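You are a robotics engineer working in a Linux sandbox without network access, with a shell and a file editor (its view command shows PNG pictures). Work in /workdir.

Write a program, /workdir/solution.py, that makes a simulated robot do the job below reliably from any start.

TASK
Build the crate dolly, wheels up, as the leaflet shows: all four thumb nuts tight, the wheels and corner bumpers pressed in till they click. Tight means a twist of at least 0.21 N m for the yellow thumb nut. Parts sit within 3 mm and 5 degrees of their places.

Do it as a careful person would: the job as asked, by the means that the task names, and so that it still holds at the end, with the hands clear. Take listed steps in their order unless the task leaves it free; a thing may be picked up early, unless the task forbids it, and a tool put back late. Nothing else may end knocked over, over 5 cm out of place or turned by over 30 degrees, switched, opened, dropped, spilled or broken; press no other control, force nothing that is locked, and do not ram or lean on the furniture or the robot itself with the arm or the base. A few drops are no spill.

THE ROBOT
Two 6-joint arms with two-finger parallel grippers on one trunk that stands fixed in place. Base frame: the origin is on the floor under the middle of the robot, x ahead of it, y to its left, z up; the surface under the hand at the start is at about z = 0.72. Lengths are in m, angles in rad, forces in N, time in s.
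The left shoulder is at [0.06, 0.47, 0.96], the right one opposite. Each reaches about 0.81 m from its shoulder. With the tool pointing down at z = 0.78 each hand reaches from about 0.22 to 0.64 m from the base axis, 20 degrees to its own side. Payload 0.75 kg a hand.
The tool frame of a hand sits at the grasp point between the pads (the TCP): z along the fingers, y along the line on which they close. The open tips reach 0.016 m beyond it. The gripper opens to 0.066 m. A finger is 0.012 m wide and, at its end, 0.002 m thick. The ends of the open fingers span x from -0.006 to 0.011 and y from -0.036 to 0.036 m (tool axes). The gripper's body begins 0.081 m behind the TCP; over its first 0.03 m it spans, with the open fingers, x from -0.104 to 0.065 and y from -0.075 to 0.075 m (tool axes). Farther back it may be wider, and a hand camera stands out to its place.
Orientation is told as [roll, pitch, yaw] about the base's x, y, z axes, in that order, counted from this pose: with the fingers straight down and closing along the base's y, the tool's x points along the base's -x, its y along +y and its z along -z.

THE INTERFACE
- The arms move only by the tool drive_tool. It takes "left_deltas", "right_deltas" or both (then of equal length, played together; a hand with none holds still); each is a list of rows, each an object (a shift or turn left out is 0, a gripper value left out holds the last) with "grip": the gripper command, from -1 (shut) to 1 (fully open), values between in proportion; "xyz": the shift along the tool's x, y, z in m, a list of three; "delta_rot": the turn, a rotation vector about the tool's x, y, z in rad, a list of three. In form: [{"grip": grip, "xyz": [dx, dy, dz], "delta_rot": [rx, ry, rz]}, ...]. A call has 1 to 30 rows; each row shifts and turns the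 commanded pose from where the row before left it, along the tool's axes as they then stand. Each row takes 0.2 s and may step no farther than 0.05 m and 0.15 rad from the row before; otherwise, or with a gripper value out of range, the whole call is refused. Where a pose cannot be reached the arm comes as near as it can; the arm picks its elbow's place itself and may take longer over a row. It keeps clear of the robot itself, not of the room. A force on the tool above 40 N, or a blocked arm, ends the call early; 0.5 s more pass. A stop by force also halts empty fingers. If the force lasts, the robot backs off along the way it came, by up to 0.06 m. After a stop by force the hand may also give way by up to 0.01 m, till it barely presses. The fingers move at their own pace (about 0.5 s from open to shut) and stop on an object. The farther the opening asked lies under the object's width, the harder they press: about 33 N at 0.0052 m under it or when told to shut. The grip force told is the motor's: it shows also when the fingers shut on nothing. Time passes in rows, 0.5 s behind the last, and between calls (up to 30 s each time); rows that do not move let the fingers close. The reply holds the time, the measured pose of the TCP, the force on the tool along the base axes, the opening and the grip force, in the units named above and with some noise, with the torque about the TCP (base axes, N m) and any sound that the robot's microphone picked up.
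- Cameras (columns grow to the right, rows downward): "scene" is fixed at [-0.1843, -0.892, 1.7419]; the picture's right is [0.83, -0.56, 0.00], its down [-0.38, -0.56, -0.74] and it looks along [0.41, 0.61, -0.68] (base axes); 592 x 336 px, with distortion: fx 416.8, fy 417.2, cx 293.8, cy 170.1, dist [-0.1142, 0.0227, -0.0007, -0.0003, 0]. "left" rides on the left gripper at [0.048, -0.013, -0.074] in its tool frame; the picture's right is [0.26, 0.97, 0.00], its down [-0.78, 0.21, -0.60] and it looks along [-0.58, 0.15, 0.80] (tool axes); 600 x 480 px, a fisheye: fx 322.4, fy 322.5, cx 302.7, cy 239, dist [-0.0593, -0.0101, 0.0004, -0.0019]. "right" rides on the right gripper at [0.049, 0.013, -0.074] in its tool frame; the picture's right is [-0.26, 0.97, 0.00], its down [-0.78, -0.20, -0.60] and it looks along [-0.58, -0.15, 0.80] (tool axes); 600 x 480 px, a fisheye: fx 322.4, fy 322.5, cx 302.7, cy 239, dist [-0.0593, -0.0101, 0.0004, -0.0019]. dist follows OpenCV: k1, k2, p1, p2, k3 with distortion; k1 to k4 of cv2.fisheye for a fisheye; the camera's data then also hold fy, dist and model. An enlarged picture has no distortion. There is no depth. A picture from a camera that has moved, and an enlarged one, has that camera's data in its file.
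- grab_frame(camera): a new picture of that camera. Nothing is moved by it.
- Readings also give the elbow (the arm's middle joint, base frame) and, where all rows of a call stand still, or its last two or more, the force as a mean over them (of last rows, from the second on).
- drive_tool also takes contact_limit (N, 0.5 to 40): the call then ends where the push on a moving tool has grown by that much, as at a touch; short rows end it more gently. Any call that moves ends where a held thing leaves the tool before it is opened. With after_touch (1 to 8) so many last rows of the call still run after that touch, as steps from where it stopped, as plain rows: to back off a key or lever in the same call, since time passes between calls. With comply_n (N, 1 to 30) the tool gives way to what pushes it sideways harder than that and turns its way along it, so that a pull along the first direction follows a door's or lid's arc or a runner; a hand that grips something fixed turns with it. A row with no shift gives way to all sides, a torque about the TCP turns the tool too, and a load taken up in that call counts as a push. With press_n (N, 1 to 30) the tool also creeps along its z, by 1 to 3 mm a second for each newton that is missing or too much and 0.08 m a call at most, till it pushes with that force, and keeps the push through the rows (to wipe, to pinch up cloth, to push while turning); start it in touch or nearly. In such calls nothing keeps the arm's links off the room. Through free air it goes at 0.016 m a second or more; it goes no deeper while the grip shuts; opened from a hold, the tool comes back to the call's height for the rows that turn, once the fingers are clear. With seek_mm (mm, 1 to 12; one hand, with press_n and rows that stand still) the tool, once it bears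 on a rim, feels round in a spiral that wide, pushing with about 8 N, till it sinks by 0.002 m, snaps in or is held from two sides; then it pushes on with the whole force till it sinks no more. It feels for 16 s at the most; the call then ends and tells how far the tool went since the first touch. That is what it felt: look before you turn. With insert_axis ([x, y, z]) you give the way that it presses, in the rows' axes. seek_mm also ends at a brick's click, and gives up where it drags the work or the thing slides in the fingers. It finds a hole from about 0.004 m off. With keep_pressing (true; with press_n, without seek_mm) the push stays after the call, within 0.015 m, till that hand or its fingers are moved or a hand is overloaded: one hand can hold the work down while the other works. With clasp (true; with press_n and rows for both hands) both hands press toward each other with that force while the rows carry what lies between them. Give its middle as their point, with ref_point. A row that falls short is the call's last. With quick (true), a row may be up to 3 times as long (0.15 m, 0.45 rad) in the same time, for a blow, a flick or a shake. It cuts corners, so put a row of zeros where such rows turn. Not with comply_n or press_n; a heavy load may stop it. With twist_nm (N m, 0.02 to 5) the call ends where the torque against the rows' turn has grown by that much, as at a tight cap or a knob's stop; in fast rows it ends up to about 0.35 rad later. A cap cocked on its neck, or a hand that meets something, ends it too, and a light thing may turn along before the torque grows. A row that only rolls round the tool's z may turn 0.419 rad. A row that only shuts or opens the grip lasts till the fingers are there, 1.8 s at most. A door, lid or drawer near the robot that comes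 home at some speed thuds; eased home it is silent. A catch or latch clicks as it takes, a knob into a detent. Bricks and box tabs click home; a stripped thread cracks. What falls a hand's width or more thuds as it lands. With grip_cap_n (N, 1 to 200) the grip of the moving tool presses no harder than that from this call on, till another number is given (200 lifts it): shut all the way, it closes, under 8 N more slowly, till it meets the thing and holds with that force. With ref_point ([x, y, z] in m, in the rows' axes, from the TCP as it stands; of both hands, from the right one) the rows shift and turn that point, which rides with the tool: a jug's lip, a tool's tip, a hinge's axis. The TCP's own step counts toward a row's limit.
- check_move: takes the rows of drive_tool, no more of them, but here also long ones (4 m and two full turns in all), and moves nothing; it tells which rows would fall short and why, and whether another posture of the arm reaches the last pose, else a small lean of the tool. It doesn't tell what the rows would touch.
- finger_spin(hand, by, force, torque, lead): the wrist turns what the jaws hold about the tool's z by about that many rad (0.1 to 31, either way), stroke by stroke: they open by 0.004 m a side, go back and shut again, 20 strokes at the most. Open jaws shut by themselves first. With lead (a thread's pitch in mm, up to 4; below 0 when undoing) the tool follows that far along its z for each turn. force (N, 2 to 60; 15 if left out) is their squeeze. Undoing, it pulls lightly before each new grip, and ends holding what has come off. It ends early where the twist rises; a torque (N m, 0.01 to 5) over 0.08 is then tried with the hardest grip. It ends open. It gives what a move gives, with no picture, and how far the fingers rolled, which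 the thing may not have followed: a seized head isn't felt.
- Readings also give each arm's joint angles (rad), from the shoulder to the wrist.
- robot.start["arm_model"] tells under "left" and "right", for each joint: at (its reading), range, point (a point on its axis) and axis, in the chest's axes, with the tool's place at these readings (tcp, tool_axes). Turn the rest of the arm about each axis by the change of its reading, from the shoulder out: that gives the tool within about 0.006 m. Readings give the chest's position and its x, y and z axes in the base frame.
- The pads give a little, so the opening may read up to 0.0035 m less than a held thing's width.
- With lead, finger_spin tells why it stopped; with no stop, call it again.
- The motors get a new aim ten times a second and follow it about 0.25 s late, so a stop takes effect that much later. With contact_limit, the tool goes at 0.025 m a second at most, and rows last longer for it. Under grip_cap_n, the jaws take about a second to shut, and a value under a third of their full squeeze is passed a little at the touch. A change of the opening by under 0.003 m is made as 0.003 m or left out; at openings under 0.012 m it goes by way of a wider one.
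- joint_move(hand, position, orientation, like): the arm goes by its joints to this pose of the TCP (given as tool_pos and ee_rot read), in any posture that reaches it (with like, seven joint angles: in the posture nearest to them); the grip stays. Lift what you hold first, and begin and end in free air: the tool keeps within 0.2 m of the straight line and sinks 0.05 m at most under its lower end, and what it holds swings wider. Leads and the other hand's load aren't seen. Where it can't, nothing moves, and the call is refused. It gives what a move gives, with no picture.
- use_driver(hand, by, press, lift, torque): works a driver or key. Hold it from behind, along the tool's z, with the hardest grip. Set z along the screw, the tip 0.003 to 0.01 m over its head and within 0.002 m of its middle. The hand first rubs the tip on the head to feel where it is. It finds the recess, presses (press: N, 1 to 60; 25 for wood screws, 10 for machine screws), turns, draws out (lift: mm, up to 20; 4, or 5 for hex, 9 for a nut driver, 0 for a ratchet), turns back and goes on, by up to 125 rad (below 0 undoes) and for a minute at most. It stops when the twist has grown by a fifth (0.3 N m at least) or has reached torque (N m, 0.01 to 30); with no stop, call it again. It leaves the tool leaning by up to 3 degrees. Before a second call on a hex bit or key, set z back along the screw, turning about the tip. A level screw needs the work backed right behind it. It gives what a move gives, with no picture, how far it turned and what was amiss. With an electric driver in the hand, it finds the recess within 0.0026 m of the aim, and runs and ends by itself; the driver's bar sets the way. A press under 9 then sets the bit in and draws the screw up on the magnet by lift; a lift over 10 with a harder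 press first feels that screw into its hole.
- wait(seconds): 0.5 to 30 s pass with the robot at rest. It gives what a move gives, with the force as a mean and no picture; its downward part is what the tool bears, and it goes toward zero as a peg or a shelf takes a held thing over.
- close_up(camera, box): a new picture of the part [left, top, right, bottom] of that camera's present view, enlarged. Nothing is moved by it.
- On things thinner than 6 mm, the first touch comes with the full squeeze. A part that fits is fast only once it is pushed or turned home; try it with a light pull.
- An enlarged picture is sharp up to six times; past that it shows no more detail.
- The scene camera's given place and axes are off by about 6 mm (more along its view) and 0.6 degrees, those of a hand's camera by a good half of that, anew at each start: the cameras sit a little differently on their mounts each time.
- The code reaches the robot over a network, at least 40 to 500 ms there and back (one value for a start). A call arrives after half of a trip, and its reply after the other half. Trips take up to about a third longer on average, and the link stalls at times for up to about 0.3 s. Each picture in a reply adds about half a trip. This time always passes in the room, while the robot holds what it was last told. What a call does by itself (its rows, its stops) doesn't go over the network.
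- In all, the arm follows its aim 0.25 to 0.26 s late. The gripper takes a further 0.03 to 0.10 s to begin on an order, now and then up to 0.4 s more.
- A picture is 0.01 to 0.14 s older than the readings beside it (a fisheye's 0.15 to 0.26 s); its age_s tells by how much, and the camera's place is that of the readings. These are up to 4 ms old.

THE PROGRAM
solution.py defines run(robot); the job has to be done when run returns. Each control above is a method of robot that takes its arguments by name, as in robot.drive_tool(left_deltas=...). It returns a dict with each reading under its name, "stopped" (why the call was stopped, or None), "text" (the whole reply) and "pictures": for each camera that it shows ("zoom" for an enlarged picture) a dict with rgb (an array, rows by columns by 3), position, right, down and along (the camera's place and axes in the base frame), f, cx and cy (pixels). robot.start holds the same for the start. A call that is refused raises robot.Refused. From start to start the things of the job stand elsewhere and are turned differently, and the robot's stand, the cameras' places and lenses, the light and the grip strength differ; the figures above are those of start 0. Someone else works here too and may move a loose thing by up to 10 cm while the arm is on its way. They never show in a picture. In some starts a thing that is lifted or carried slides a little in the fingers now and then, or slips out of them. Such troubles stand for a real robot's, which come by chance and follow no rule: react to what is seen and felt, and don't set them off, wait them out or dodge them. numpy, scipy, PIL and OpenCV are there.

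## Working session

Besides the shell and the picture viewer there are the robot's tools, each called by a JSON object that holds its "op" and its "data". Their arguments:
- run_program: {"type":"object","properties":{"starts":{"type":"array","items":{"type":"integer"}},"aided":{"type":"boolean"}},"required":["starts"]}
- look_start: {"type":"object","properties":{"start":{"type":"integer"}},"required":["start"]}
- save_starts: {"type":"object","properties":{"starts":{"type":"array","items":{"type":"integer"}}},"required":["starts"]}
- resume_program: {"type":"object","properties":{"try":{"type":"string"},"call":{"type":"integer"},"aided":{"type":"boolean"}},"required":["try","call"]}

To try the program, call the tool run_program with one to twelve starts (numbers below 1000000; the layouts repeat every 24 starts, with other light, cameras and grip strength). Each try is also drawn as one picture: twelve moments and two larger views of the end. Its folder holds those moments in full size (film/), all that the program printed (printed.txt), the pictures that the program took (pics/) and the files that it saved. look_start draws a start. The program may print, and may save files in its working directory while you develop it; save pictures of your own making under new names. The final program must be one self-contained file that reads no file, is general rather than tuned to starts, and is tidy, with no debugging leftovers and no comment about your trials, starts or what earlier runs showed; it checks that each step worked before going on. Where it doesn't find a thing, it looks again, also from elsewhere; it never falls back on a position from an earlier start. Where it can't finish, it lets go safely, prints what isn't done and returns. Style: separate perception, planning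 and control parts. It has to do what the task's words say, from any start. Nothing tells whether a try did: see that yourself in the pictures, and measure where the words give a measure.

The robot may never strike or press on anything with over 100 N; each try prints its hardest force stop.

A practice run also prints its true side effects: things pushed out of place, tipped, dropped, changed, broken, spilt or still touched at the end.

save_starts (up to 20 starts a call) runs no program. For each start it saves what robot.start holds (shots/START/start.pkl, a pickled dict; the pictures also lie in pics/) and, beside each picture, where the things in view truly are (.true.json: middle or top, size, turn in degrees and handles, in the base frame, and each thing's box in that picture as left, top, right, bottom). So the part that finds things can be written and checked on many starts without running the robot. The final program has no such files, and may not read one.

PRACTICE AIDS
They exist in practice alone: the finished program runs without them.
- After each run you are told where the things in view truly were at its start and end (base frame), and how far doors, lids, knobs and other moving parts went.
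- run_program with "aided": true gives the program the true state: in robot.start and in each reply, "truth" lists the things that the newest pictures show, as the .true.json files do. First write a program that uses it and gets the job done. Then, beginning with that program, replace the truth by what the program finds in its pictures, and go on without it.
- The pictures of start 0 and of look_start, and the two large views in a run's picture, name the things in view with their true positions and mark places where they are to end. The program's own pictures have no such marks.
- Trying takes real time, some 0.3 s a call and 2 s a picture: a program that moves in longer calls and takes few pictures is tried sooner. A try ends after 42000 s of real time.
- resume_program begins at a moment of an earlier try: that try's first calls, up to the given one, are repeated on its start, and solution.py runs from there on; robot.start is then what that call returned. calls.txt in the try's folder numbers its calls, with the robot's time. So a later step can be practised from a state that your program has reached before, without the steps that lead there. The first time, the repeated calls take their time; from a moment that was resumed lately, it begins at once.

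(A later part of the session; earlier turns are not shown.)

View /workdir/runs/022_start61/film.png

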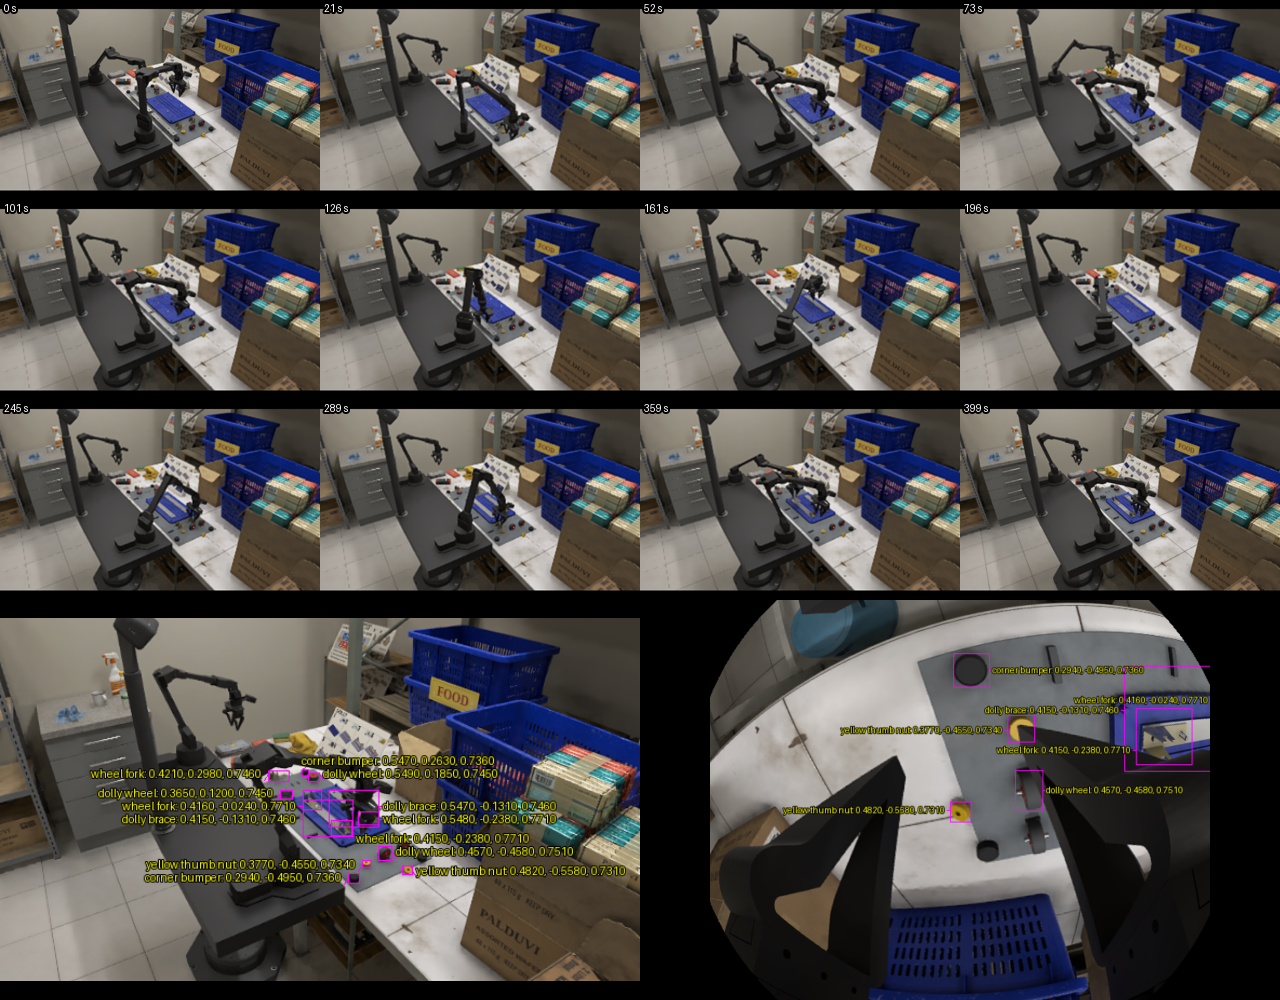

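```bash
cd /workdir; ls; wc -l src/*.py; cat src/p8_plan.py
```

```text
build.py
pics
runs
shots
solution.py
src
src_018
src_020
src_021
src_022
src_old
start0
tmp
    23 src/dev.py
    34 src/devarm.py
    62 src/devfit.py
    27 src/devlog.py
    68 src/devparts.py
    66 src/devtail.py
   106 src/devx.py
    91 src/p0_base.py
   187 src/p10_job.py
   138 src/p1_shape.py
   175 src/p1b_kit.py
    82 src/p2_kin.py
   292 src/p3_view.py
   120 src/p4_belief.py
   132 src/p4b_world.py
   210 src/p5_hand.py
   375 src/p6_sight.py
   173 src/p7_room.py
   465 src/p8_plan.py
   480 src/p9_work.py
    31 src/replay.py
    21 src/xlog.py
  3358 total
from p7_room import *
from p5_hand import *
from collections import Counter, namedtuple
# ======================================================================
# Planning: poses and ways for the hands
# ======================================================================

HOVER = 45 * MM
LONGEST = 0.597
MOST_ROLL = {"brace": 0.65, "nut": 0.4}


def strain(chain, tools, slack=0.0):
    """How awkward each pose is for the arm; endless where the arm cannot take it."""
    q, stretch = chain.solve(tools), chain.stretch(tools)
    lean = np.arccos(np.clip(-tools[..., 2, 2], -1, 1))
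    cost = ((lean / (30 * DEG)) ** 2 + 0.5 * q[..., 3] ** 2 + 1.5 * ramp(stretch, 0.575, LONGEST)
            + ramp(stretch, 0.26, 0.18) + ramp(np.abs(q[..., 5]), 2.2, 2.9)
            + ramp(q[..., 4], 0.6, 0.3) + ramp(q[..., 4], 1.9, 2.1))
    possible = (chain.allows(q, 0.06 - 12 * slack) & (np.abs(q[..., 3]) < 1.7 + 25 * slack) & (lean < 66 * DEG + 25 * slack)
                & (np.maximum(stretch, np.linalg.norm(chain.wrist(tools) + HOVER * EZ, axis=-1) - 3 * MM) < LONGEST + slack))
    return np.where(possible, cost, np.inf)


def pose_costs(hand, kind, tools, fingers, relief, slack=0.0):
    """The cost of coming straight down to each of these poses; the slack eases the limits once the hand is on its way."""
    level = np.abs(tools[..., 2, 1]) < MOST_ROLL.get(kind, 0.25) + 20 * slack
    costs = np.where(level, strain(hand.chain, tools, slack), np.inf)
    left = np.isfinite(costs)
    gaps = relief.gaps(tools[left], BODY_POINTS[hand.side], Relief.WIDE)
    costs[left] += np.where(gaps < 9 * MM - 1.5 * slack, np.inf, 2 * ramp(gaps, 22 * MM, 9 * MM))
    left = np.isfinite(costs)
    costs[left] += relief.crowding(tools[left], fingers, 0.5 * MM - slack)
    return costs


def grip_costs(hand, kind, frame, relief, grips=None, slack=0.0, turns=SYMMETRIES):
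    """For a part at this pose: the cost of each grip (rows) in each turn about the part (columns)."""
    grips = grips or GRIPS[kind]
    tools = frame @ turns[kind] @ np.array([grip.tool for grip in grips])[:, None]
    costs = np.empty(tools.shape[:2])
    for width in {grip.width for grip in grips}:
        rows = [k for k, grip in enumerate(grips) if grip.width == width]
        costs[rows] = pose_costs(hand, kind, tools[rows], grips[rows[0]].fingers, relief, slack)
    return costs + [[grip.cost] for grip in grips]


def within_reach(chain, tool):
    """The pose, drawn towards the shoulder if it is too far out."""
    return shifted(tool, -unit(chain.wrist(tool)) * max(0, chain.stretch(tool) - LONGEST - 3 * MM))


def route(hand, start, goal, relief):
    """Poses that take the hand and its load from start to goal, no higher than they must be; or None."""
    chain = hand.chain
    first, last = chain.solve(start), chain.solve(goal)
    count = math.ceil(max(np.abs(last - first).max() / 0.11, np.linalg.norm(goal[:3, 3] - start[:3, 3]) / 0.03, 1))
    shares = np.linspace(0, 1, count + 1)
    points, margin = [finger_points(hand.width), BODY_POINTS[hand.side]], 14 * MM
    if hand.load:
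        points.append(carry(hand.load.local, PART_POINTS[hand.load.kind]))
        margin += 14 * MM * (hand.load.kind == "brace")
    points = np.vstack(points)
    for bow in (0, 0.06, 0.12, -0.06):
        tools = np.array([chain.forward(first + share * (last - first)) for share in shares])
        tools[:, :3, 3] = np.linspace(start[:3, 3], goal[:3, 3], count + 1)
        tools[:, 0, 3] -= bow * np.sin(math.pi * shares)
        lacks = np.maximum(margin - relief.gaps(tools, points, Relief.WIDE), 0)
        rises = [lacks[max(0, k - 2):k + 3].max() for k in range(count + 1)]
        tools = [within_reach(chain, shifted(tool, rise * EZ)) for tool, rise in zip(tools, rises)]
        tools = [*line(start, tools[0], 0.02)[:-1], *tools, *line(tools[-1], goal, 0.015)]
        q = chain.solve(np.array(tools))
        if max(rises) < 0.16 and chain.allows(q, -0.05).all() and np.abs(np.diff(q, axis=0)).max() < 0.5:
            return tools


def viewpoint(hand, point, distance=0.24, swing=0.0):
    """A pose from which the hand's camera has the point in plain view; or None."""
    away = point - hand.chain.shoulder
    for pitch in range(0, 41, 10):
        tool = tool_pose((0.5 * math.atan2(away[1], away[0]) + swing) / DEG, pitch)
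        tool[:3, 3] = point - tool[:3, :3] @ (distance * about_y(-20 * DEG)[:, 2] + hand.mount[:3, 3])
        if hand.chain.stretch(tool) < 0.59 and hand.chain.allows(hand.chain.solve(tool), 0.1):
            return tool


# ======================================================================
# Planning: where the deck stands while the hands work on it
# ======================================================================

BLOCK_EDGE = BLOCK_X + BLOCK_HALF[0]
HOME = tuple(DECK_HOME[:2, 3])
NEAR_STATION = 12 * MM
STATIONS = [(x * MM, y * MM) for x in (40, 18, -50, -72, -94, -135) for y in range(-55, 56, 11)]


def lifted_deck(station, tilt):
    """On the mat: the deck's pose with its near edge raised."""
    return pose((station[0] + DECK_HALF[0], station[1], 0), about_y(tilt)) @ pose((-DECK_HALF[0], 0, DECK_THICKNESS))


def resting_deck(station):
    """On the mat: the deck lies flat, or with its near part on the braces' blocks, or wholly on them."""
    if station[0] < BLOCK_EDGE:
        return pose((*station, BLOCK_HEIGHT + SLAB))
    rise = (BLOCK_HEIGHT + SLAB - DECK_THICKNESS) * (station[0] - DECK_HALF[0] < BLOCK_EDGE)
    return lifted_deck(station, rise / (station[0] + DECK_HALF[0] - BLOCK_EDGE))


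def clearances(points, start, end, extent):
    """How far the deck stays from these points of the mat, at each moment of its way between two stations."""
    offsets = points[:, None, :2] - np.linspace(start, end, 12)
    return np.maximum(extent[0] - offsets, offsets - extent[1]).max(-1).min(0)


def peg_hold(hand, pitch):
    """On the deck: the tool round the near peg on its side."""
    return tool_pose(0, pitch, (-PEG_X, math.copysign(PEG_Y, hand.chain.shoulder[1]), 2 * MM))


def clear_of_trunk(hand, tool):
    x, _, z = carry(tool, BODY_POINTS[hand.side]).T
    return np.maximum(x - TRUNK_FRONT, z - TRUNK_TOP).min() > 6 * MM


def unease(hands, seat, mat, station):
    """How hard the work on a seat is with the deck at this station."""
    if seat.is_handle:
        return 0.0 if distance(station, HOME) < NEAR_STATION else np.inf
    deck = mat @ resting_deck(station)
    tools = deck @ seat.local @ PLAIN_GRIPS[seat.kind]
    cost = min(strain(hand.chain, tools).min() + 1.5 * (seat.local[1, 3] * hand.chain.shoulder[1] < 0)
               for hand in hands.values())
    if seat.kind == "nut":
        tools = deck @ seat.local @ SPINNING_POSES
        cost = 0.5 * min(cost, 1.5) + min(strain(hand.chain, tools).min() for hand in hands.values())
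    overhang = BLOCK_EDGE - station[0] - seat.local[0, 3]
    if overhang > 0.055:
        return np.inf if seat.kind in ("nut", "wheel") else cost + 0.4
    return 0.7 * cost + 0.3 * (overhang > 0.01) if seat.kind == "wheel" else cost


# ======================================================================
# Planning: the next step of the job
# ======================================================================

Carry = namedtuple("Carry", "cost hand part grip turn seat spot")
Fasten = namedtuple("Fasten", "cost hand seat tool")
Nudge = namedtuple("Nudge", "cost hand part start end")
Shift = namedtuple("Shift", "station pitch")
Spot = namedtuple("Spot", "carrier local plain", defaults=[False])

PRESS_OPENINGS = {"wheel": 22 * MM, "bumper": 0.0}


def spinning_pose(yaw):
    """From the nut's underside: the pads round the nut, and the middle of the wrist on its axis."""
    return tool_pose(yaw, math.asin(TIP_MIDDLE / (Chain.HAND + TIP)) / DEG, (0, 0, 5.5 * MM))


def pressing_poses(kind):
    """From the part's origin, in the deck's axes: the fingertips' lowest corners on its top."""
    top = BUMPER_HEIGHT if kind == "bumper" else math.sqrt(WHEEL_RADIUS ** 2 - (PRESS_OPENINGS[kind] / 2) ** 2)
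    yaws = range(0, 360, 10) if kind == "bumper" else [base + yaw for base in (0, 180) for yaw in range(-30, 31, 10)]
    tools = [(tool_pose(yaw, pitch, (0, 0, top)), pitch) for yaw in yaws for pitch in range(-24, 49, 6)]
    return np.array([shifted(tool, -4.9 * MM * np.sign(pitch) * tool[:3, 0]) for tool, pitch in tools])


def make_spots(kind):
    """Places where a part may be put down for a while; the plain ones lie in a grid on the mat."""
    if kind == "brace":
        return ([Spot("deck", pose(millimetres((-12, y, 4)))) for y in (-90, -65, -40, 0, 40, 65, 90)]
                + [Spot("deck", pose(millimetres((-116, 0, 0))))]
                + [Spot("mat", pose(millimetres((0, y, 0)), about_z(math.pi / 2))) for y in (-385, -245, 245, 385)])
    spots = [Spot("mat", pose((x * MM, y * MM, AXLE_REACH * (kind == "wheel")), about_z(yaw * DEG)), True)
             for x in range(-140, 141, 40) for y in range(-385, 386, 55)
             for yaw in range(0, 360, 45 if kind == "fork" else 360)]
    if kind == "wheel":
        spots += [Spot("mat", pose((*middle, WHEEL_RADIUS), about_z(math.pi / 2) @ Z_TO_X)) for middle in CHOCKS]
        return spots + [Spot("deck", pose((-14 * MM, y * MM, WHEEL_RADIUS), Z_TO_X)) for y in (-60, -20, 20, 60)]
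    if kind == "fork":
        return spots + [Spot("deck", pose(millimetres((-14, y, 4)), about_z(yaw)))
                        for y in (-100, -50, 0, 50, 100) for yaw in (0, math.pi)]
    return spots + [Spot("deck", pose(millimetres((-109, y, 0)))) for y in (-75, -25, 25, 75)]


def side_spots(kind, radius):
    """Places where a round part may stand on its rim, halfway through being turned over."""
    return [Spot("mat", pose((x * MM, y * MM, radius), about_z(yaw * DEG) @ Z_TO_X) @ pose(-MIDDLES[kind]), True)
            for x in (-110, -30, 50) for y in range(-385, 386, 55) for yaw in range(0, 360, 45)]


SPOTS = {kind: make_spots(kind) for kind in KINDS}
SIDE_SPOTS = {"nut": side_spots("nut", 14.7 * MM), "bumper": side_spots("bumper", 18 * MM)}
SPINNING_POSES = np.array([spinning_pose(yaw) for yaw in range(0, 360, 30)])
PRESSING_POSES = {kind: pressing_poses(kind) for kind in PRESS_OPENINGS}


def cheapest(steps):
    return min((step for step in steps if step and step.cost < np.inf), key=lambda step: step.cost, default=None)


class Planner:
    """Chooses each step anew from the state of the world; what has failed before costs more."""

    EXTRA_CARRY, SKEWED, EASY, HOPELESS = 3.5, 5.0, 1.8, 16.0
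    MOST_REGRIPS, MOST_NUDGES = 4, 6

    def __init__(self, hands, world):
        self.hands, self.world = hands, world
        self.failures = Counter()
        self.target, self.slack, self.nudges = None, 0.0, 0

    def blame(self, step):
        if isinstance(step, Carry):
            row = GRIPS[step.part.kind].index(step.grip)
            self.failures.update([(step.part, row), (step.part, row, step.turn), (step.seat, row)])
        elif isinstance(step, Fasten):
            self.failures[step.seat, step.hand] += 1
        elif isinstance(step, Shift):
            self.failures[step.station,] += 1
            self.target = None

    @property
    def station(self):
        return tuple((inverse(self.world.mat) @ self.world.deck)[:2, 3])

    def pick_costs(self, hand, part, relief):
        costs = grip_costs(hand, part.kind, self.world.frame(part), relief, slack=self.slack, turns=PICK_TURNS)
        costs[:, len(SYMMETRIES[part.kind]):] += self.SKEWED
        for key, count in self.failures.items():
            if key[0] is part:
                costs[key[1:]] += count
        return costs

    def seat_costs(self, hand, seat, relief):
        costs = grip_costs(hand, seat.kind, self.world.deck @ seat.local, relief, slack=self.slack).min(1)
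        return costs + [self.failures[seat, row] for row in range(len(costs))] + (seat.local[0, 3] < 0) * (3 if seat.kind == "wheel" else 1)

    def carry(self, hand, part, picks, puts, seat=None, spot=None):
        picks = picks[:, :len(SYMMETRIES["brace"])] if seat and seat.kind == "brace" else picks
        totals = picks.min(1) + puts
        best = totals.argmin()
        return Carry(totals[best] + 2 * ramp(part.score, 0.7, 0.4), hand, part, GRIPS[part.kind][best],
                     picks[best].argmin(), seat, spot)

    def free_spots(self, kind, spots, relief, way):
        """Of these spots, those with room for such a part, off this way of the deck."""
        def cost(spot):
            points = carry(spot.local, PART_POINTS[kind])[:, :2]
            if spot.carrier == "deck":
                return max(0, (np.abs(points) - DECK_HALF).max()) / (30 * MM)
            fits = (np.abs(points) < MAT_HALF - 4 * MM).all() and clearances(points, *way, extent).min() > 25 * MM
            return 1.0 * (spot.plain and kind == "wheel") if fits else np.inf

        extent, points = self.extent(), PART_POINTS[kind]
        spots = [spot for spot in spots if cost(spot) < np.inf]
        frames = np.array([self.world.carrier_frame(spot.carrier) @ spot.local for spot in spots]).reshape(-1, 4, 4)
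        costs = relief.crowding(frames, points, (-3 if kind == "wheel" else -0.7) * MM) + [*map(cost, spots)]
        costs += 4 * (relief.gaps(frames, points, Relief.WIDE) < -5 * MM) * [spot.carrier == "mat" for spot in spots]
        return [(spot, frame, cost) for spot, frame, cost in zip(spots, frames, costs) if cost < np.inf]

    def put_down(self, part, relief, onward, way):
        """The best carry to a free spot, counting what comes after; or else a step that turns the part over."""
        if part.kind == "fork" and part.local[2, 2] < 0.5:
            return self.nudge(part, relief)
        return (self.carry_to_spot(part, SPOTS[part.kind], 48 if part.kind == "fork" else 12, relief, onward, way)
                or self.carry_to_spot(part, SIDE_SPOTS.get(part.kind, ()), 64, relief, onward, way))

    def carry_to_spot(self, part, spots, count, relief, onward, way):
        spots, steps, known = self.free_spots(part.kind, spots, relief, way), [], {}
        for hand in self.hands.values():
            picks = self.pick_costs(hand, part, relief)
            for k in self.promising(hand, spots, count) if picks.min() < np.inf else ():
                spot, frame, crowding = spots[k]
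                if k not in known:
                    known[k] = {h: grip_costs(h, part.kind, frame, relief).min(1) for h in self.hands.values()}
                steps.append(self.carry(hand, part, picks, known[k][hand] + crowding + onward(known[k]), spot=spot))
        return cheapest(steps)

    def promising(self, hand, spots, count):
        """The special spots, and of the plain ones some in easy reach of this hand and some between the hands."""
        places = np.array([frame[:2, 3] for _, frame, _ in spots]).reshape(-1, 2)
        crowding = 0.1 * np.array([cost for _, _, cost in spots])
        reaches = {h: np.linalg.norm(places - h.chain.shoulder[:2], axis=1) for h in self.hands.values()}
        return {*(k for k, (spot, _, _) in enumerate(spots) if not spot.plain),
                *np.argsort(np.abs(reaches[hand] - 0.42) + crowding)[:count],
                *np.argsort(np.max(list(reaches.values()), axis=0) + crowding)[:count // 2]}

    def nudge(self, part, relief):
        """A push with the shut fingers that tips a fork over which lies on its side or on its cheeks."""
        frame, steps = self.world.frame(part), []
        if abs(frame[2, 0]) > 0.7:
            pushes = [((math.copysign(9.3, frame[2, 0]), -32, 3), -frame[:3, 2])]
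        else:
            pushes = [((16.3 * side, -10, 7), -side * frame[:3, 0]) for side in (1, -1)]
        for point, way in pushes if self.nudges < self.MOST_NUDGES else ():
            tips = carry(frame, millimetres(point)) + np.outer((-9 * MM, 22 * MM), unit(way * (1, 1, 0)))
            tools = np.array([[tool_pose(yaw, pitch, end) for end in tips]
                              for yaw in range(0, 360, 20) for pitch in range(0, 41, 10)])
            for hand in self.hands.values():
                costs = pose_costs(hand, "fork", tools, finger_points(0), relief).sum(1)
                costs += 5 * (Relief(self.world).gaps(tools[:, 0], finger_points(0), Relief.TIGHT) < 0)
                steps.append(Nudge(2 * self.EXTRA_CARRY + costs.min(), hand, part, *inverse(frame) @ tools[costs.argmin()]))
        return cheapest(steps)

    def spot_for_load(self, hand):
        """The nearest spot at which the hand can put down what it holds, as it holds it; or None."""
        relief, part = Relief(self.world), hand.load
        grips = [Grip(inverse(part.local), hand.width)]
        for spots in (SPOTS[part.kind], SIDE_SPOTS.get(part.kind, ())):
            step = cheapest(Carry(grip_costs(hand, part.kind, frame, relief, grips).min() + crowding
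                                  + 5 * distance(frame[:3, 3], hand.tool[:3, 3]), hand, part, grips[0], 0, None, spot)
                            for spot, frame, crowding in self.free_spots(part.kind, spots, relief, (self.station,) * 2))
            if step:
                return step

    def put_away(self, part, way):
        def onward(costs):
            return 0.5 * min(cost.min() for cost in costs.values()) if part.kind != "brace" else 0

        return self.put_down(part, Relief(self.world, [part]), onward, way)

    def robbery(self, part, seat):
        """The cost of taking a part across the deck from a side that needs it."""
        side = np.sign(part.local[1, 3])
        needed = sum(other.kind == part.kind and not other.part and other.local[1, 3] * side > 0
                     for other in self.world.seats)
        spare = sum(other.local[1, 3] * side > 0 for other in self.world.loose(part.kind)) - needed
        return 1.5 * self.EXTRA_CARRY * (part.carrier == "mat" and seat.local[1, 3] * side < 0 and spare < 1)

    def bring(self, parts, seats):
        """The best carry of one of these parts towards one of these seats: straight there, or by way of a new grip."""
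        options = []
        for part in parts:
            relief = Relief(self.world, [part])
            puts = {hand: {seat: self.seat_costs(hand, seat, relief) for seat in seats} for hand in self.hands.values()}
            steps = []
            for hand in self.hands.values():
                picks = self.pick_costs(hand, part, relief)
                steps += [self.carry(hand, part, picks, costs + self.robbery(part, seat), seat)
                          for seat, costs in puts[hand].items()]
            onward = {hand: np.min([costs + self.robbery(part, seat) for seat, costs in puts[hand].items()], axis=0)
                      for hand in puts}
            options.append((part, relief, onward, cheapest(steps)))
        direct = cheapest(option[3] for option in options)
        if direct and direct.cost < 2 * self.EXTRA_CARRY:
            return direct
        return cheapest([direct] + [self.put_down(
            part, relief, lambda costs: self.EXTRA_CARRY + min((costs[h] + puts[h]).min() for h in puts),
            (self.station,) * 2) for part, relief, puts, _ in options if part.regrips < self.MOST_REGRIPS])

    def fasten(self, seat):
        relief, steps = Relief(self.world, [seat.part]), []
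        frame = self.world.deck @ pose(seat.local[:3, 3])
        for hand in self.hands.values():
            if seat.kind == "nut":
                tools = SPINNING_POSES
                costs = strain(hand.chain, frame @ tools)
            else:
                tools = PRESSING_POSES[seat.kind]
                costs = pose_costs(hand, seat.kind, frame @ tools, finger_points(PRESS_OPENINGS[seat.kind]), relief)
                for k in np.flatnonzero(np.isfinite(costs)):
                    costs[k] += (hand.chain.jacobian(hand.chain.solve(frame @ tools[k]))[2, 3] / 0.015) ** 2
            steps.append(Fasten(costs.min() + self.failures[seat, hand], hand, seat, tools[costs.argmin()]))
        return cheapest(steps)

    def blocks(self, part, seat):
        """Whether a loose part lies on a seat or close to it."""
        points = carry(self.world.deck @ seat.local, PART_POINTS[seat.kind])
        return part.carrier == "deck" and self.world.body(part).distance(points).min() < 4 * MM

    def work(self, seats):
        """The best step on these seats with the deck where it is; what lies in their way goes first."""
        empty = [seat for seat in seats if not seat.part]
        for part in self.world.loose():
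            if any(self.blocks(part, seat) for seat in seats) and part.regrips < self.MOST_REGRIPS:
                step = empty and part.kind == empty[0].kind and self.bring([part], empty)
                step = step or self.put_away(part, (self.station,) * 2)
                if step and step.cost < self.HOPELESS:
                    return step
        step = cheapest(self.fasten(seat) for seat in seats if seat.part)
        return step or (self.bring(self.world.loose(empty[0].kind), empty) if empty else None)

    def extent(self):
        """The corners of the deck with the loose parts that ride on it."""
        points = np.vstack([-DECK_HALF, DECK_HALF, *(carry(part.local, PART_POINTS[part.kind])[:, :2]
                                                     for part in self.world.loose() if part.carrier == "deck")])
        return points.min(0), points.max(0)

    def in_the_way(self, station):
        """The parts on the mat that the deck would come too close to, and those that it would take out of reach."""
        def hinders(part):
            if part.carrier == "deck":
                return self.reaches(part, self.station) and not self.reaches(part, station)
            gaps = clearances(carry(part.local, PART_POINTS[part.kind]), self.station, station, extent)
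            return gaps.min() < min(14 * MM, gaps[0] - 1 * MM)

        extent = self.extent()
        return [part for part in self.world.loose() if hinders(part)]

    def peg_pitch(self, station):
        """A pitch with which the hands can hold the near pegs here and at the station; or None."""
        decks = self.world.deck, self.world.mat @ resting_deck(station)
        for pitch in (8, 0, -8, -15, -22):
            tools = [(hand, deck @ peg_hold(hand, pitch)) for hand in self.hands.values() for deck in decks]
            if all(clear_of_trunk(hand, tool) and strain(hand.chain, tool, 2 * MM) < np.inf for hand, tool in tools):
                return pitch

    def worth(self, station, stages):
        """How much of the job can be done in its order at this station, less what it takes to get there."""
        worth = -2.0 * len(self.in_the_way(station)) - 6 * np.abs(np.subtract(station, HOME)).sum()
        for seats in stages:
            costs = np.array([unease(self.hands, seat, self.world.mat, station) for seat in seats])
            worth += np.maximum(3 - costs, 0).sum()
            if costs.max() > self.EASY:
                break
        return worth

    def shift(self, station):
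        """The next step that takes the deck to this station."""
        self.target = station
        parts = self.in_the_way(station)
        if not parts:
            return Shift(station, self.peg_pitch(station))
        if all(part.regrips < self.MOST_REGRIPS for part in parts):
            return cheapest(self.put_away(part, (self.station, station)) for part in parts)

    def reaches(self, part, station):
        """Whether a hand can get at a part that rides on the deck, with the deck at this station."""
        frame = self.world.mat @ resting_deck(station) @ part.local
        tools = frame @ SYMMETRIES[part.kind][:, None] @ np.array([grip.tool for grip in GRIPS[part.kind]])
        return any(np.isfinite(strain(hand.chain, tools)[np.abs(tools[..., 2, 1]) < 0.25]).any()
                   for hand in self.hands.values())

    def move_deck(self, stages, helps):
        """The next step that takes the deck to the best of the stations that help; or None."""
        stations = [station for station in STATIONS if self.failures[station,] < 2 and helps(station)
                    and distance(station, self.station) > NEAR_STATION and self.peg_pitch(station) is not None]
        for station in sorted(stations, key=lambda station: -self.worth(station, stages))[:4]:
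            step = self.shift(station)
            if step:
                return step
        self.target = None

    def next_step(self, stages):
        """The next step towards the open seats, given stage by stage; or None if there is none."""
        def eases_work(station):
            return any(unease(self.hands, seat, self.world.mat, station) < min(self.EASY - 0.2, cost - 0.4)
                       for seat, cost in costs.items())

        def fetches_part(station):
            return any(self.reaches(part, station) and not self.reaches(part, self.station)
                       for part in self.world.loose(stages[0][0].kind) if part.carrier == "deck")

        if self.target and distance(self.target, self.station) > NEAR_STATION and self.peg_pitch(self.target) is not None:
            step = self.shift(self.target)
            if step:
                return step
        self.target = None
        costs = {seat: unease(self.hands, seat, self.world.mat, self.station) for seat in stages[0]}
        return (self.work([seat for seat in stages[0] if costs[seat] < self.EASY])
                or self.move_deck(stages, eases_work)
                or self.work([seat for seat in stages[0] if costs[seat] < np.inf])
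                or self.move_deck(stages, fetches_part))
```

```bash
cd /workdir; cat src/p7_room.py; cat src/p10_job.py
```

```text
from p0_base import *
from p1b_kit import *
from p2_kin import *
from p4b_world import *
# ======================================================================
# Planning: the room that the hand needs, and ways to hold the parts
# ======================================================================


def outline_points(corners, spacing):
    """Points along a closed outline."""
    corners = np.asarray(corners, float)
    return np.vstack([np.linspace(a, b, math.ceil(np.linalg.norm(b - a) / spacing), endpoint=False)
                      for a, b in zip(corners, np.roll(corners, -1, axis=0))])


def frame_points(x, y, z, spacing):
    return outline_points([(x[0], y[0], z), (x[1], y[0], z), (x[1], y[1], z), (x[0], y[1], z)], spacing)


def finger_points(width, levels=(15.7, 11, 6, 0, -7, -15, -25, -35, -48, -64)):
    sections = np.array([(-64, -29, 29, 7, 34), (-48, -23, 29, 6, 28), (-35, -18, 21, 4.8, 23.3),
                         (15.7, 0.2, 10, 0, 1.8)])
    rings = []
    for z in levels:
        back, front, inner, outer = (np.interp(z, sections[:, 0], column) for column in sections[:, 1:].T)
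        rings.append(frame_points((back, front), (inner, outer), z, 6 + (16 - z) / 12))
    one = millimetres(np.vstack(rings)) + (0, width / 2, 0)
    return np.vstack([one, one * (1, -1, 1)])


def body_points(side):
    """The hand behind the fingers: rail, camera, motor, the block at its back, and the wrist."""
    camera = (0, 26) if side == "right" else (-26, 0)
    boxes = [((-20, 16), (-75, 75), (-70, -96)), ((46, 65), camera, (-72, -92)),
             ((-35, 30), (-20, 20), (-110, -150)), ((-104, -66), (-22, 22), (-92, -135))]
    rings = [frame_points(x, y, z, 19) for x, y, levels in boxes for z in levels]
    return millimetres(np.vstack(rings + [circle(38, z, 10) for z in (-170, -200, -225)]))


BODY_POINTS = {side: body_points(side) for side in ("left", "right")}


class Relief:
    """The height of all that is on the table, grown sideways a little, some more, and widely."""

    CELL = 2 * MM
    LOW, HIGH = np.array([-0.1, -0.9]), np.array([1.0, 0.9])
    TIGHT, ROOMY, WIDE = range(3)

    def __init__(self, world, without=()):
        self.axes = [np.arange(low, high, self.CELL, dtype=np.float32) for low, high in zip(self.LOW, self.HIGH)]
        heights = self.surroundings(world.mat)
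        heights[self.axes[0] < TRUNK_FRONT] = TRUNK_TOP
        for body in (world.body("mat"), *world.bodies(without=(*without, *world.held()))):
            for solid in body.shape.solids:
                self.draw(heights, solid, body.frame)
        self.maps = [cv2.dilate(heights, cv2.getStructuringElement(cv2.MORPH_ELLIPSE, (size, size)))
                     for size in (3, 7, 11)]
        x, y = self.grid(inverse(world.mat))
        self.maps[self.WIDE] = np.maximum(self.maps[self.WIDE], np.float32(TABLE_TOP + CLUTTER * (np.abs(y) > 0.48)))
        x, y = self.grid(np.eye(4))
        for chain in world.belief.chains.values():
            self.maps[self.WIDE][np.hypot(x - chain.shoulder[0], y - chain.shoulder[1]) < 0.09] = chain.shoulder[2]

    def grid(self, frame):
        x, y = self.axes[0][:, None], self.axes[1][None, :]
        return [a * x + b * y + (c * MAT_TOP + d) for a, b, c, d in frame[:2].astype(np.float32)]

    def surroundings(self, mat):
        """The table, with the leaflet and the crates that stand behind the mat."""
        x, y = self.grid(inverse(mat))
        behind = x - np.where((y > 0.03) & (y < 0.46), 0.208, 0.27)
        return (TABLE_TOP + np.clip(5 * behind, 0, 0.4)).astype(np.float32)

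    def draw(self, heights, solid, frame):
        corners = carry(frame, solid.corners)[:, :2]
        low = np.maximum(np.floor((corners.min(0) - self.LOW) / self.CELL).astype(int), 0)
        high = np.maximum(np.ceil((corners.max(0) - self.LOW) / self.CELL).astype(int) + 1, 0)
        window = tuple(slice(a, b) for a, b in zip(low, high))
        x, y = self.axes[0][window[0], None], self.axes[1][None, window[1]]
        top, bottom = np.full(heights[window].shape, np.inf), np.full(heights[window].shape, -np.inf)
        for a, b, c, d in solid.planes @ inverse(frame):
            level = (0.5 * self.CELL * math.hypot(a, b) - d - a * x - b * y) / (c if abs(c) > 1e-6 else 1e-6)
            if c > -1e-6:
                top = np.minimum(top, level)
            else:
                bottom = np.maximum(bottom, level)
        heights[window] = np.where(top >= bottom, np.maximum(top, heights[window]), heights[window])

    def gaps(self, frames, points, grown):
        """For each frame, the least height of the points that ride on it over what is below them."""
        placed = frames[..., :3, :3] @ points.T + frames[..., :3, 3:]
        rows, columns = (np.clip((placed[..., k, :] - self.LOW[k]) / self.CELL + 0.5, 0, len(self.axes[k]) - 1)
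                         .astype(np.int32) for k in (0, 1))
        return (placed[..., 2, :] - self.maps[grown][rows, columns]).min(-1)

    def crowding(self, frames, points, least):
        """A cost for small things that come near others; endless where they would touch."""
        tight, roomy = (self.gaps(frames, points, grown) for grown in (self.TIGHT, self.ROOMY))
        return np.where(tight < least, np.inf, 1.5 * ramp(roomy, least, least - 5 * MM))


def tool_pose(yaw, pitch, tips=(0, 0, 0), depth=0.0):
    """The fingertips pass this point by the depth; a pitch leans the hand to the side of its camera."""
    axes = about_z(yaw * DEG) @ about_y(-pitch * DEG) @ DOWN
    return pose(tips - axes @ (TIP_MIDDLE, 0, TIP - depth), axes)


class Grip:
    """A way to hold a part: the tool's pose in the part's frame, and the width between the pads."""

    def __init__(self, tool, width, cost=0.0):
        self.tool, self.width, self.cost = tool, width, cost
        self.opening = min(width + 15 * MM, FULL_WIDTH)
        self.fingers = np.vstack([finger_points(self.opening), finger_points(width, (15.7, 11))])


def grip_from_above(yaw, pitch, middle, lowest, width, cost=0.0):
    """The pads lie round this middle, and no corner of a fingertip is lower than told."""
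    depth = (middle[2] - lowest - 4.9 * abs(math.sin(pitch * DEG))) / math.cos(pitch * DEG)
    return Grip(tool_pose(yaw, pitch, millimetres(middle), depth * MM), width * MM, cost)


def turning_grips(height, width, depth):
    """Grips for a round part that lies on its side or upside down."""
    return [Grip(tool_pose(0, side * pitch, (0, 0, height * MM), reach * MM), width * MM, 1.0)
            for side in (1, -1) for pitch, reach in ((45, 3), (90, 5), (135, depth))]


def make_grips():
    pitches = (0, 8, 16, 24, 31, 38, 45, -12, -24)
    upright = pose(axes=Z_TO_X.T)
    return {
        "brace": [grip_from_above(-90, pitch, (0, y, 4), 1.5, 39.8, y / 40)
                  for y in (0, 25) for pitch in pitches[:5]],
        "fork": [grip_from_above(yaw, pitch, (0, -3, 27), 20, 32.6, cost)
                 for yaw, cost in ((-90, 0), (90, 1)) for pitch in pitches],
        "nut": [grip_from_above(0, pitch, (0, 0, 11), lowest, 29.4, cost)
                for lowest, cost in ((3, 0), (7, 1.5)) for pitch in pitches] + turning_grips(11, 29.4, 0),
        "bumper": [grip_from_above(0, pitch, (0, 0, 12), lowest, 36, cost)
                   for lowest, cost in ((5, 0), (9, 1.5)) for pitch in pitches] + turning_grips(10.5, 36, 4),
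        "wheel": [Grip(upright @ tool_pose(90, 0, (0, 0, reach * MM)), 20.2 * MM, cost)
                  for reach, cost in ((11, 0), (15, 1))]
                 + [Grip(tool_pose(0, pitch, depth=6 * MM), 2 * WHEEL_RADIUS, 0.5) for pitch in range(-85, 91, 5)],
    }


def spins(count):
    return np.array([pose(axes=about_z(2 * math.pi * k / count)) for k in range(count)])


def skews(middle):
    """Small turns of the hand about this point of a part, which the closing jaws then force on the part."""
    return [twisted(np.eye(4), np.array([0, 0, 0, 0, roll, yaw]) * DEG, middle)
            for roll in (-13, 0, 13) for yaw in (-18, 0, 18) if roll or yaw]


def edge_skews():
    """Turns of the hand about the lower edge of a brace that leans on something, to come at it level."""
    return [shifted(twisted(np.eye(4), (0, 0, 0, 0, -side * roll * DEG, 0), millimetres((side * 19.9, 0, 4))), rise * EZ) @ spin
            for side in (1, -1) for roll in (14, 28) for rise in (1.5 * MM, 4 * MM) for spin in spins(2)]


CLUTTER = 45 * MM
TRUNK_FRONT, TRUNK_TOP = 0.177, 0.842
GRIPS = make_grips()
SYMMETRIES = {"brace": spins(2), "fork": spins(1), "nut": spins(24), "bumper": spins(24),
              "wheel": np.concatenate([spins(24), spins(24) @ pose(axes=DOWN)])}
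PICK_TURNS = dict(SYMMETRIES, fork=np.array([np.eye(4), *skews(millimetres((0, -3, 27)))]),
                  brace=np.array([*spins(2), *edge_skews()]))
PLAIN_GRIPS = {kind: (SYMMETRIES[kind][::2 if len(SYMMETRIES[kind]) > 2 else 1, None]
                      @ np.array([grip.tool for grip in GRIPS[kind] if grip.cost < 1])).reshape(-1, 4, 4) for kind in KINDS}
from p9_work import *
from devlog import checkpoint  #D
from contextlib import suppress
# ======================================================================
# The job
# ======================================================================

class Scout(Skill):
    """Looks over the table from above."""

    PLACES = [(0.02, 0.12), (None, 0.10), (None, 0.30), (None, 0.50), (0.04, 0.50), (0.02, 0.30), (0.17, 0.30), (0.18, 0.50)]

    def points(self, side):
        """Points to look at on one side: over the mat, beside it, and along the table's front."""
        x, y = self.world.mat[:2, 3]
        sign = 1 if side == "left" else -1
        return [np.array([TABLE_LOW[0] + 0.1 if ahead is None else x + ahead, y + sign * aside, MAT_TOP])
                for ahead, aside in self.PLACES]

    def view(self, point, kinds=KINDS[1:], thorough=False, away=0.24, swing=0.0):
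        for hand in sorted(self.rig.hands.values(), key=lambda hand: -hand.chain.shoulder[1] * (point[1] - self.world.mat[1, 3])):
            tool = viewpoint(hand, point, away, swing)
            if tool is not None:
                hand.grip(FULL_WIDTH)
                self.mover.travel(hand, tool)
                view = self.sight.look(hand)
                self.sight.scan(view, kinds, thorough)
                return view

    def survey(self):
        for side in ("right", "left"):
            for point in self.points(side):
                with suppress(Trouble):
                    self.view(point)

    def search(self, kind, attempt):
        """Look for missing parts, first where one was seen last, and each time from another side."""
        points = self.points("left") + self.points("right") + [self.world.deck[:3, 3] + (x, y, 0) for x in (-0.06, 0.06) for y in (-0.1, 0.1)]
        last = self.world.last_seen.get(kind)
        if last is not None:
            last = np.r_[last[:2], MAT_TOP]
            points = [last] + sorted(points, key=lambda point: distance(point, last))
        missing = self.world.missing(kind)
        for point in points:
            self.view(point, [kind], True, (0.22, 0.19, 0.26)[attempt % 3], (0.0, 0.9, -0.9)[attempt % 3])
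            if self.world.missing(kind) < missing:
                return True
        return False

    def find_deck(self):
        views = [View(self.rig.robot.grab_frame(camera="scene")["pictures"]["scene"])]
        for side, hand in self.rig.hands.items():
            self.mover.travel(hand, viewpoint(hand, self.points(side)[0], 0.32))
            views.append(self.sight.take(hand))
        deck = find_deck(views)
        station = (inverse(self.world.mat) @ deck)[:2, 3]
        resting = self.world.mat @ resting_deck(station)
        yaw = turn_vector(deck @ inverse(resting))[2]
        self.rig.belief.place("deck", twisted(resting, np.r_[0, 0, 0, 0, 0, yaw]), spreads(12, 2.5, 0.03, 0.04))
        self.world.deck_found = True
        self.sight.look_at_deck(hand)


class Job:
    MOST_STEPS, MOST_TROUBLES = 130, 40

    def __init__(self, robot):
        self.rig = Rig(robot)
        self.world = World(self.rig.belief)
        self.sight = Sight(self.rig, self.world)
        self.mover = Mover(self.rig, self.world)
        self.planner = Planner(self.rig.hands, self.world)
        self.scout, self.carrying, self.nudging, self.screwing, self.pressing, self.shifting = (
            skill(self.rig, self.world, self.sight, self.mover)
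            for skill in (Scout, Carrying, Nudging, Screwing, Pressing, Shifting))
        self.searches = Counter()
        self.troubles = self.unloadings = 0

    def begin(self):
        self.sight.place_deck_and_mat(self.rig.robot.start["pictures"])
        for hand in self.rig.hands.values():
            hand.restart()
        self.scout.survey()

    def build(self):
        for _ in range(self.MOST_STEPS):
            if not self.world.stages() or self.troubles >= self.MOST_TROUBLES:
                return
            checkpoint(self)  #D
            step = None
            try:
                if self.tidy_up() or self.find_missing():
                    continue
                step, self.unloadings = self.planner.next_step(self.world.stages()), 0
                note("STEP", describe(step))  #D
                if step:
                    self.planner.nudges += isinstance(step, Nudge)
                    self.skill_for(step).run(step)
                    self.planner.slack *= not getattr(step, "seat", None)
                elif not self.reconsider():
                    return
            except (Trouble, np.linalg.LinAlgError) as trouble:
                note("TROUBLE", trouble)  #D
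                self.troubles += 1
                if step:
                    self.planner.blame(step)

    def skill_for(self, step):
        if isinstance(step, Fasten):
            return self.screwing if step.seat.kind == "nut" else self.pressing
        return {Carry: self.carrying, Nudge: self.nudging, Shift: self.shifting}[type(step)]

    def reconsider(self):
        """With no step in sight: look anew at the parts that are needed, and allow grips with less room."""
        self.planner.slack += 1 * MM
        self.planner.failures.clear()
        for part in self.world.loose():
            part.regrips, part.score = 0, 0.8 * part.score
        for part in self.world.loose(self.world.stages()[0][0].kind):
            self.scout.view(np.r_[self.world.frame(part)[:2, 3], MAT_TOP], [part.kind], True, 0.2)
        return self.planner.slack < 3.5 * MM

    def tidy_up(self):
        """Deal with what a failed step has left: a lost load, a lost deck, a load that is still held."""
        for hand in self.rig.hands.values():
            if hand.load and not hand.holds_load():
                self.world.forget(hand.load)
                hand.load = None
                return True
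        if not self.world.deck_found:
            self.scout.find_deck()
            return True
        for hand in self.rig.hands.values():
            if hand.load:
                self.unload(hand)
                return True
        return False

    def unload(self, hand):
        """Put the load down at a free spot; failing that twice, just where it is."""
        self.unloadings += 1
        step = self.planner.spot_for_load(hand) if self.unloadings < 3 else None
        if step:
            self.carrying.put_down(hand, step.spot)
        else:
            self.carrying.abandon(hand)

    def find_missing(self):
        """Look for parts that are not accounted for; for those of later steps only once."""
        needed = self.world.stages()[0][0].kind
        for kind in KINDS:
            if self.world.missing(kind) > 0 and self.searches[kind] < (4 if kind == needed else 1):
                note("SEARCH", kind, self.searches[kind])  #D
                self.searches[kind] += 1
                if self.scout.search(kind, self.searches[kind] - 1):
                    self.searches[kind] = 0
                return True
        return False

    def finish(self):
        """Let go of what is still held, take the hands clear, and tell what is left to do."""
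        for hand in self.rig.hands.values():
            with suppress(Trouble):
                if hand.load:
                    self.carrying.abandon(hand)
                self.mover.park(hand)
        undone = [f"{seat.name} {seat.kind}" for seat in self.world.seats if not seat.done]
        silent = [f"{seat.name} {seat.kind}" for seat in self.world.seats if seat.silent_presses >= Pressing.MOST_PRESSES]
        print("Not done: " + ", ".join(undone) if undone else "The dolly is built.")
        if silent:
            print("Pressed with full force, but not heard to click: " + ", ".join(silent))


def describe(step):  #D
    if isinstance(step, Carry):  #D
        return "carry %s %s %s grip %d cost %.1f to %s" % (step.hand.side, step.part.kind, step.part.local[:3, 3] * 1000, GRIPS[step.part.kind].index(step.grip), step.cost, step.seat.name if step.seat else (step.spot.carrier, step.spot.local[:3, 3] * 1000))  #D
    return "fasten %s %s %s cost %.1f" % (step.hand.side, step.seat.kind, step.seat.name, step.cost) if isinstance(step, Fasten) else str(step)  #D


def run(robot):
    cv2.setNumThreads(1)
    job = Job(robot)
    try:
        job.begin()
        job.build()
    finally:
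        job.finish()
```

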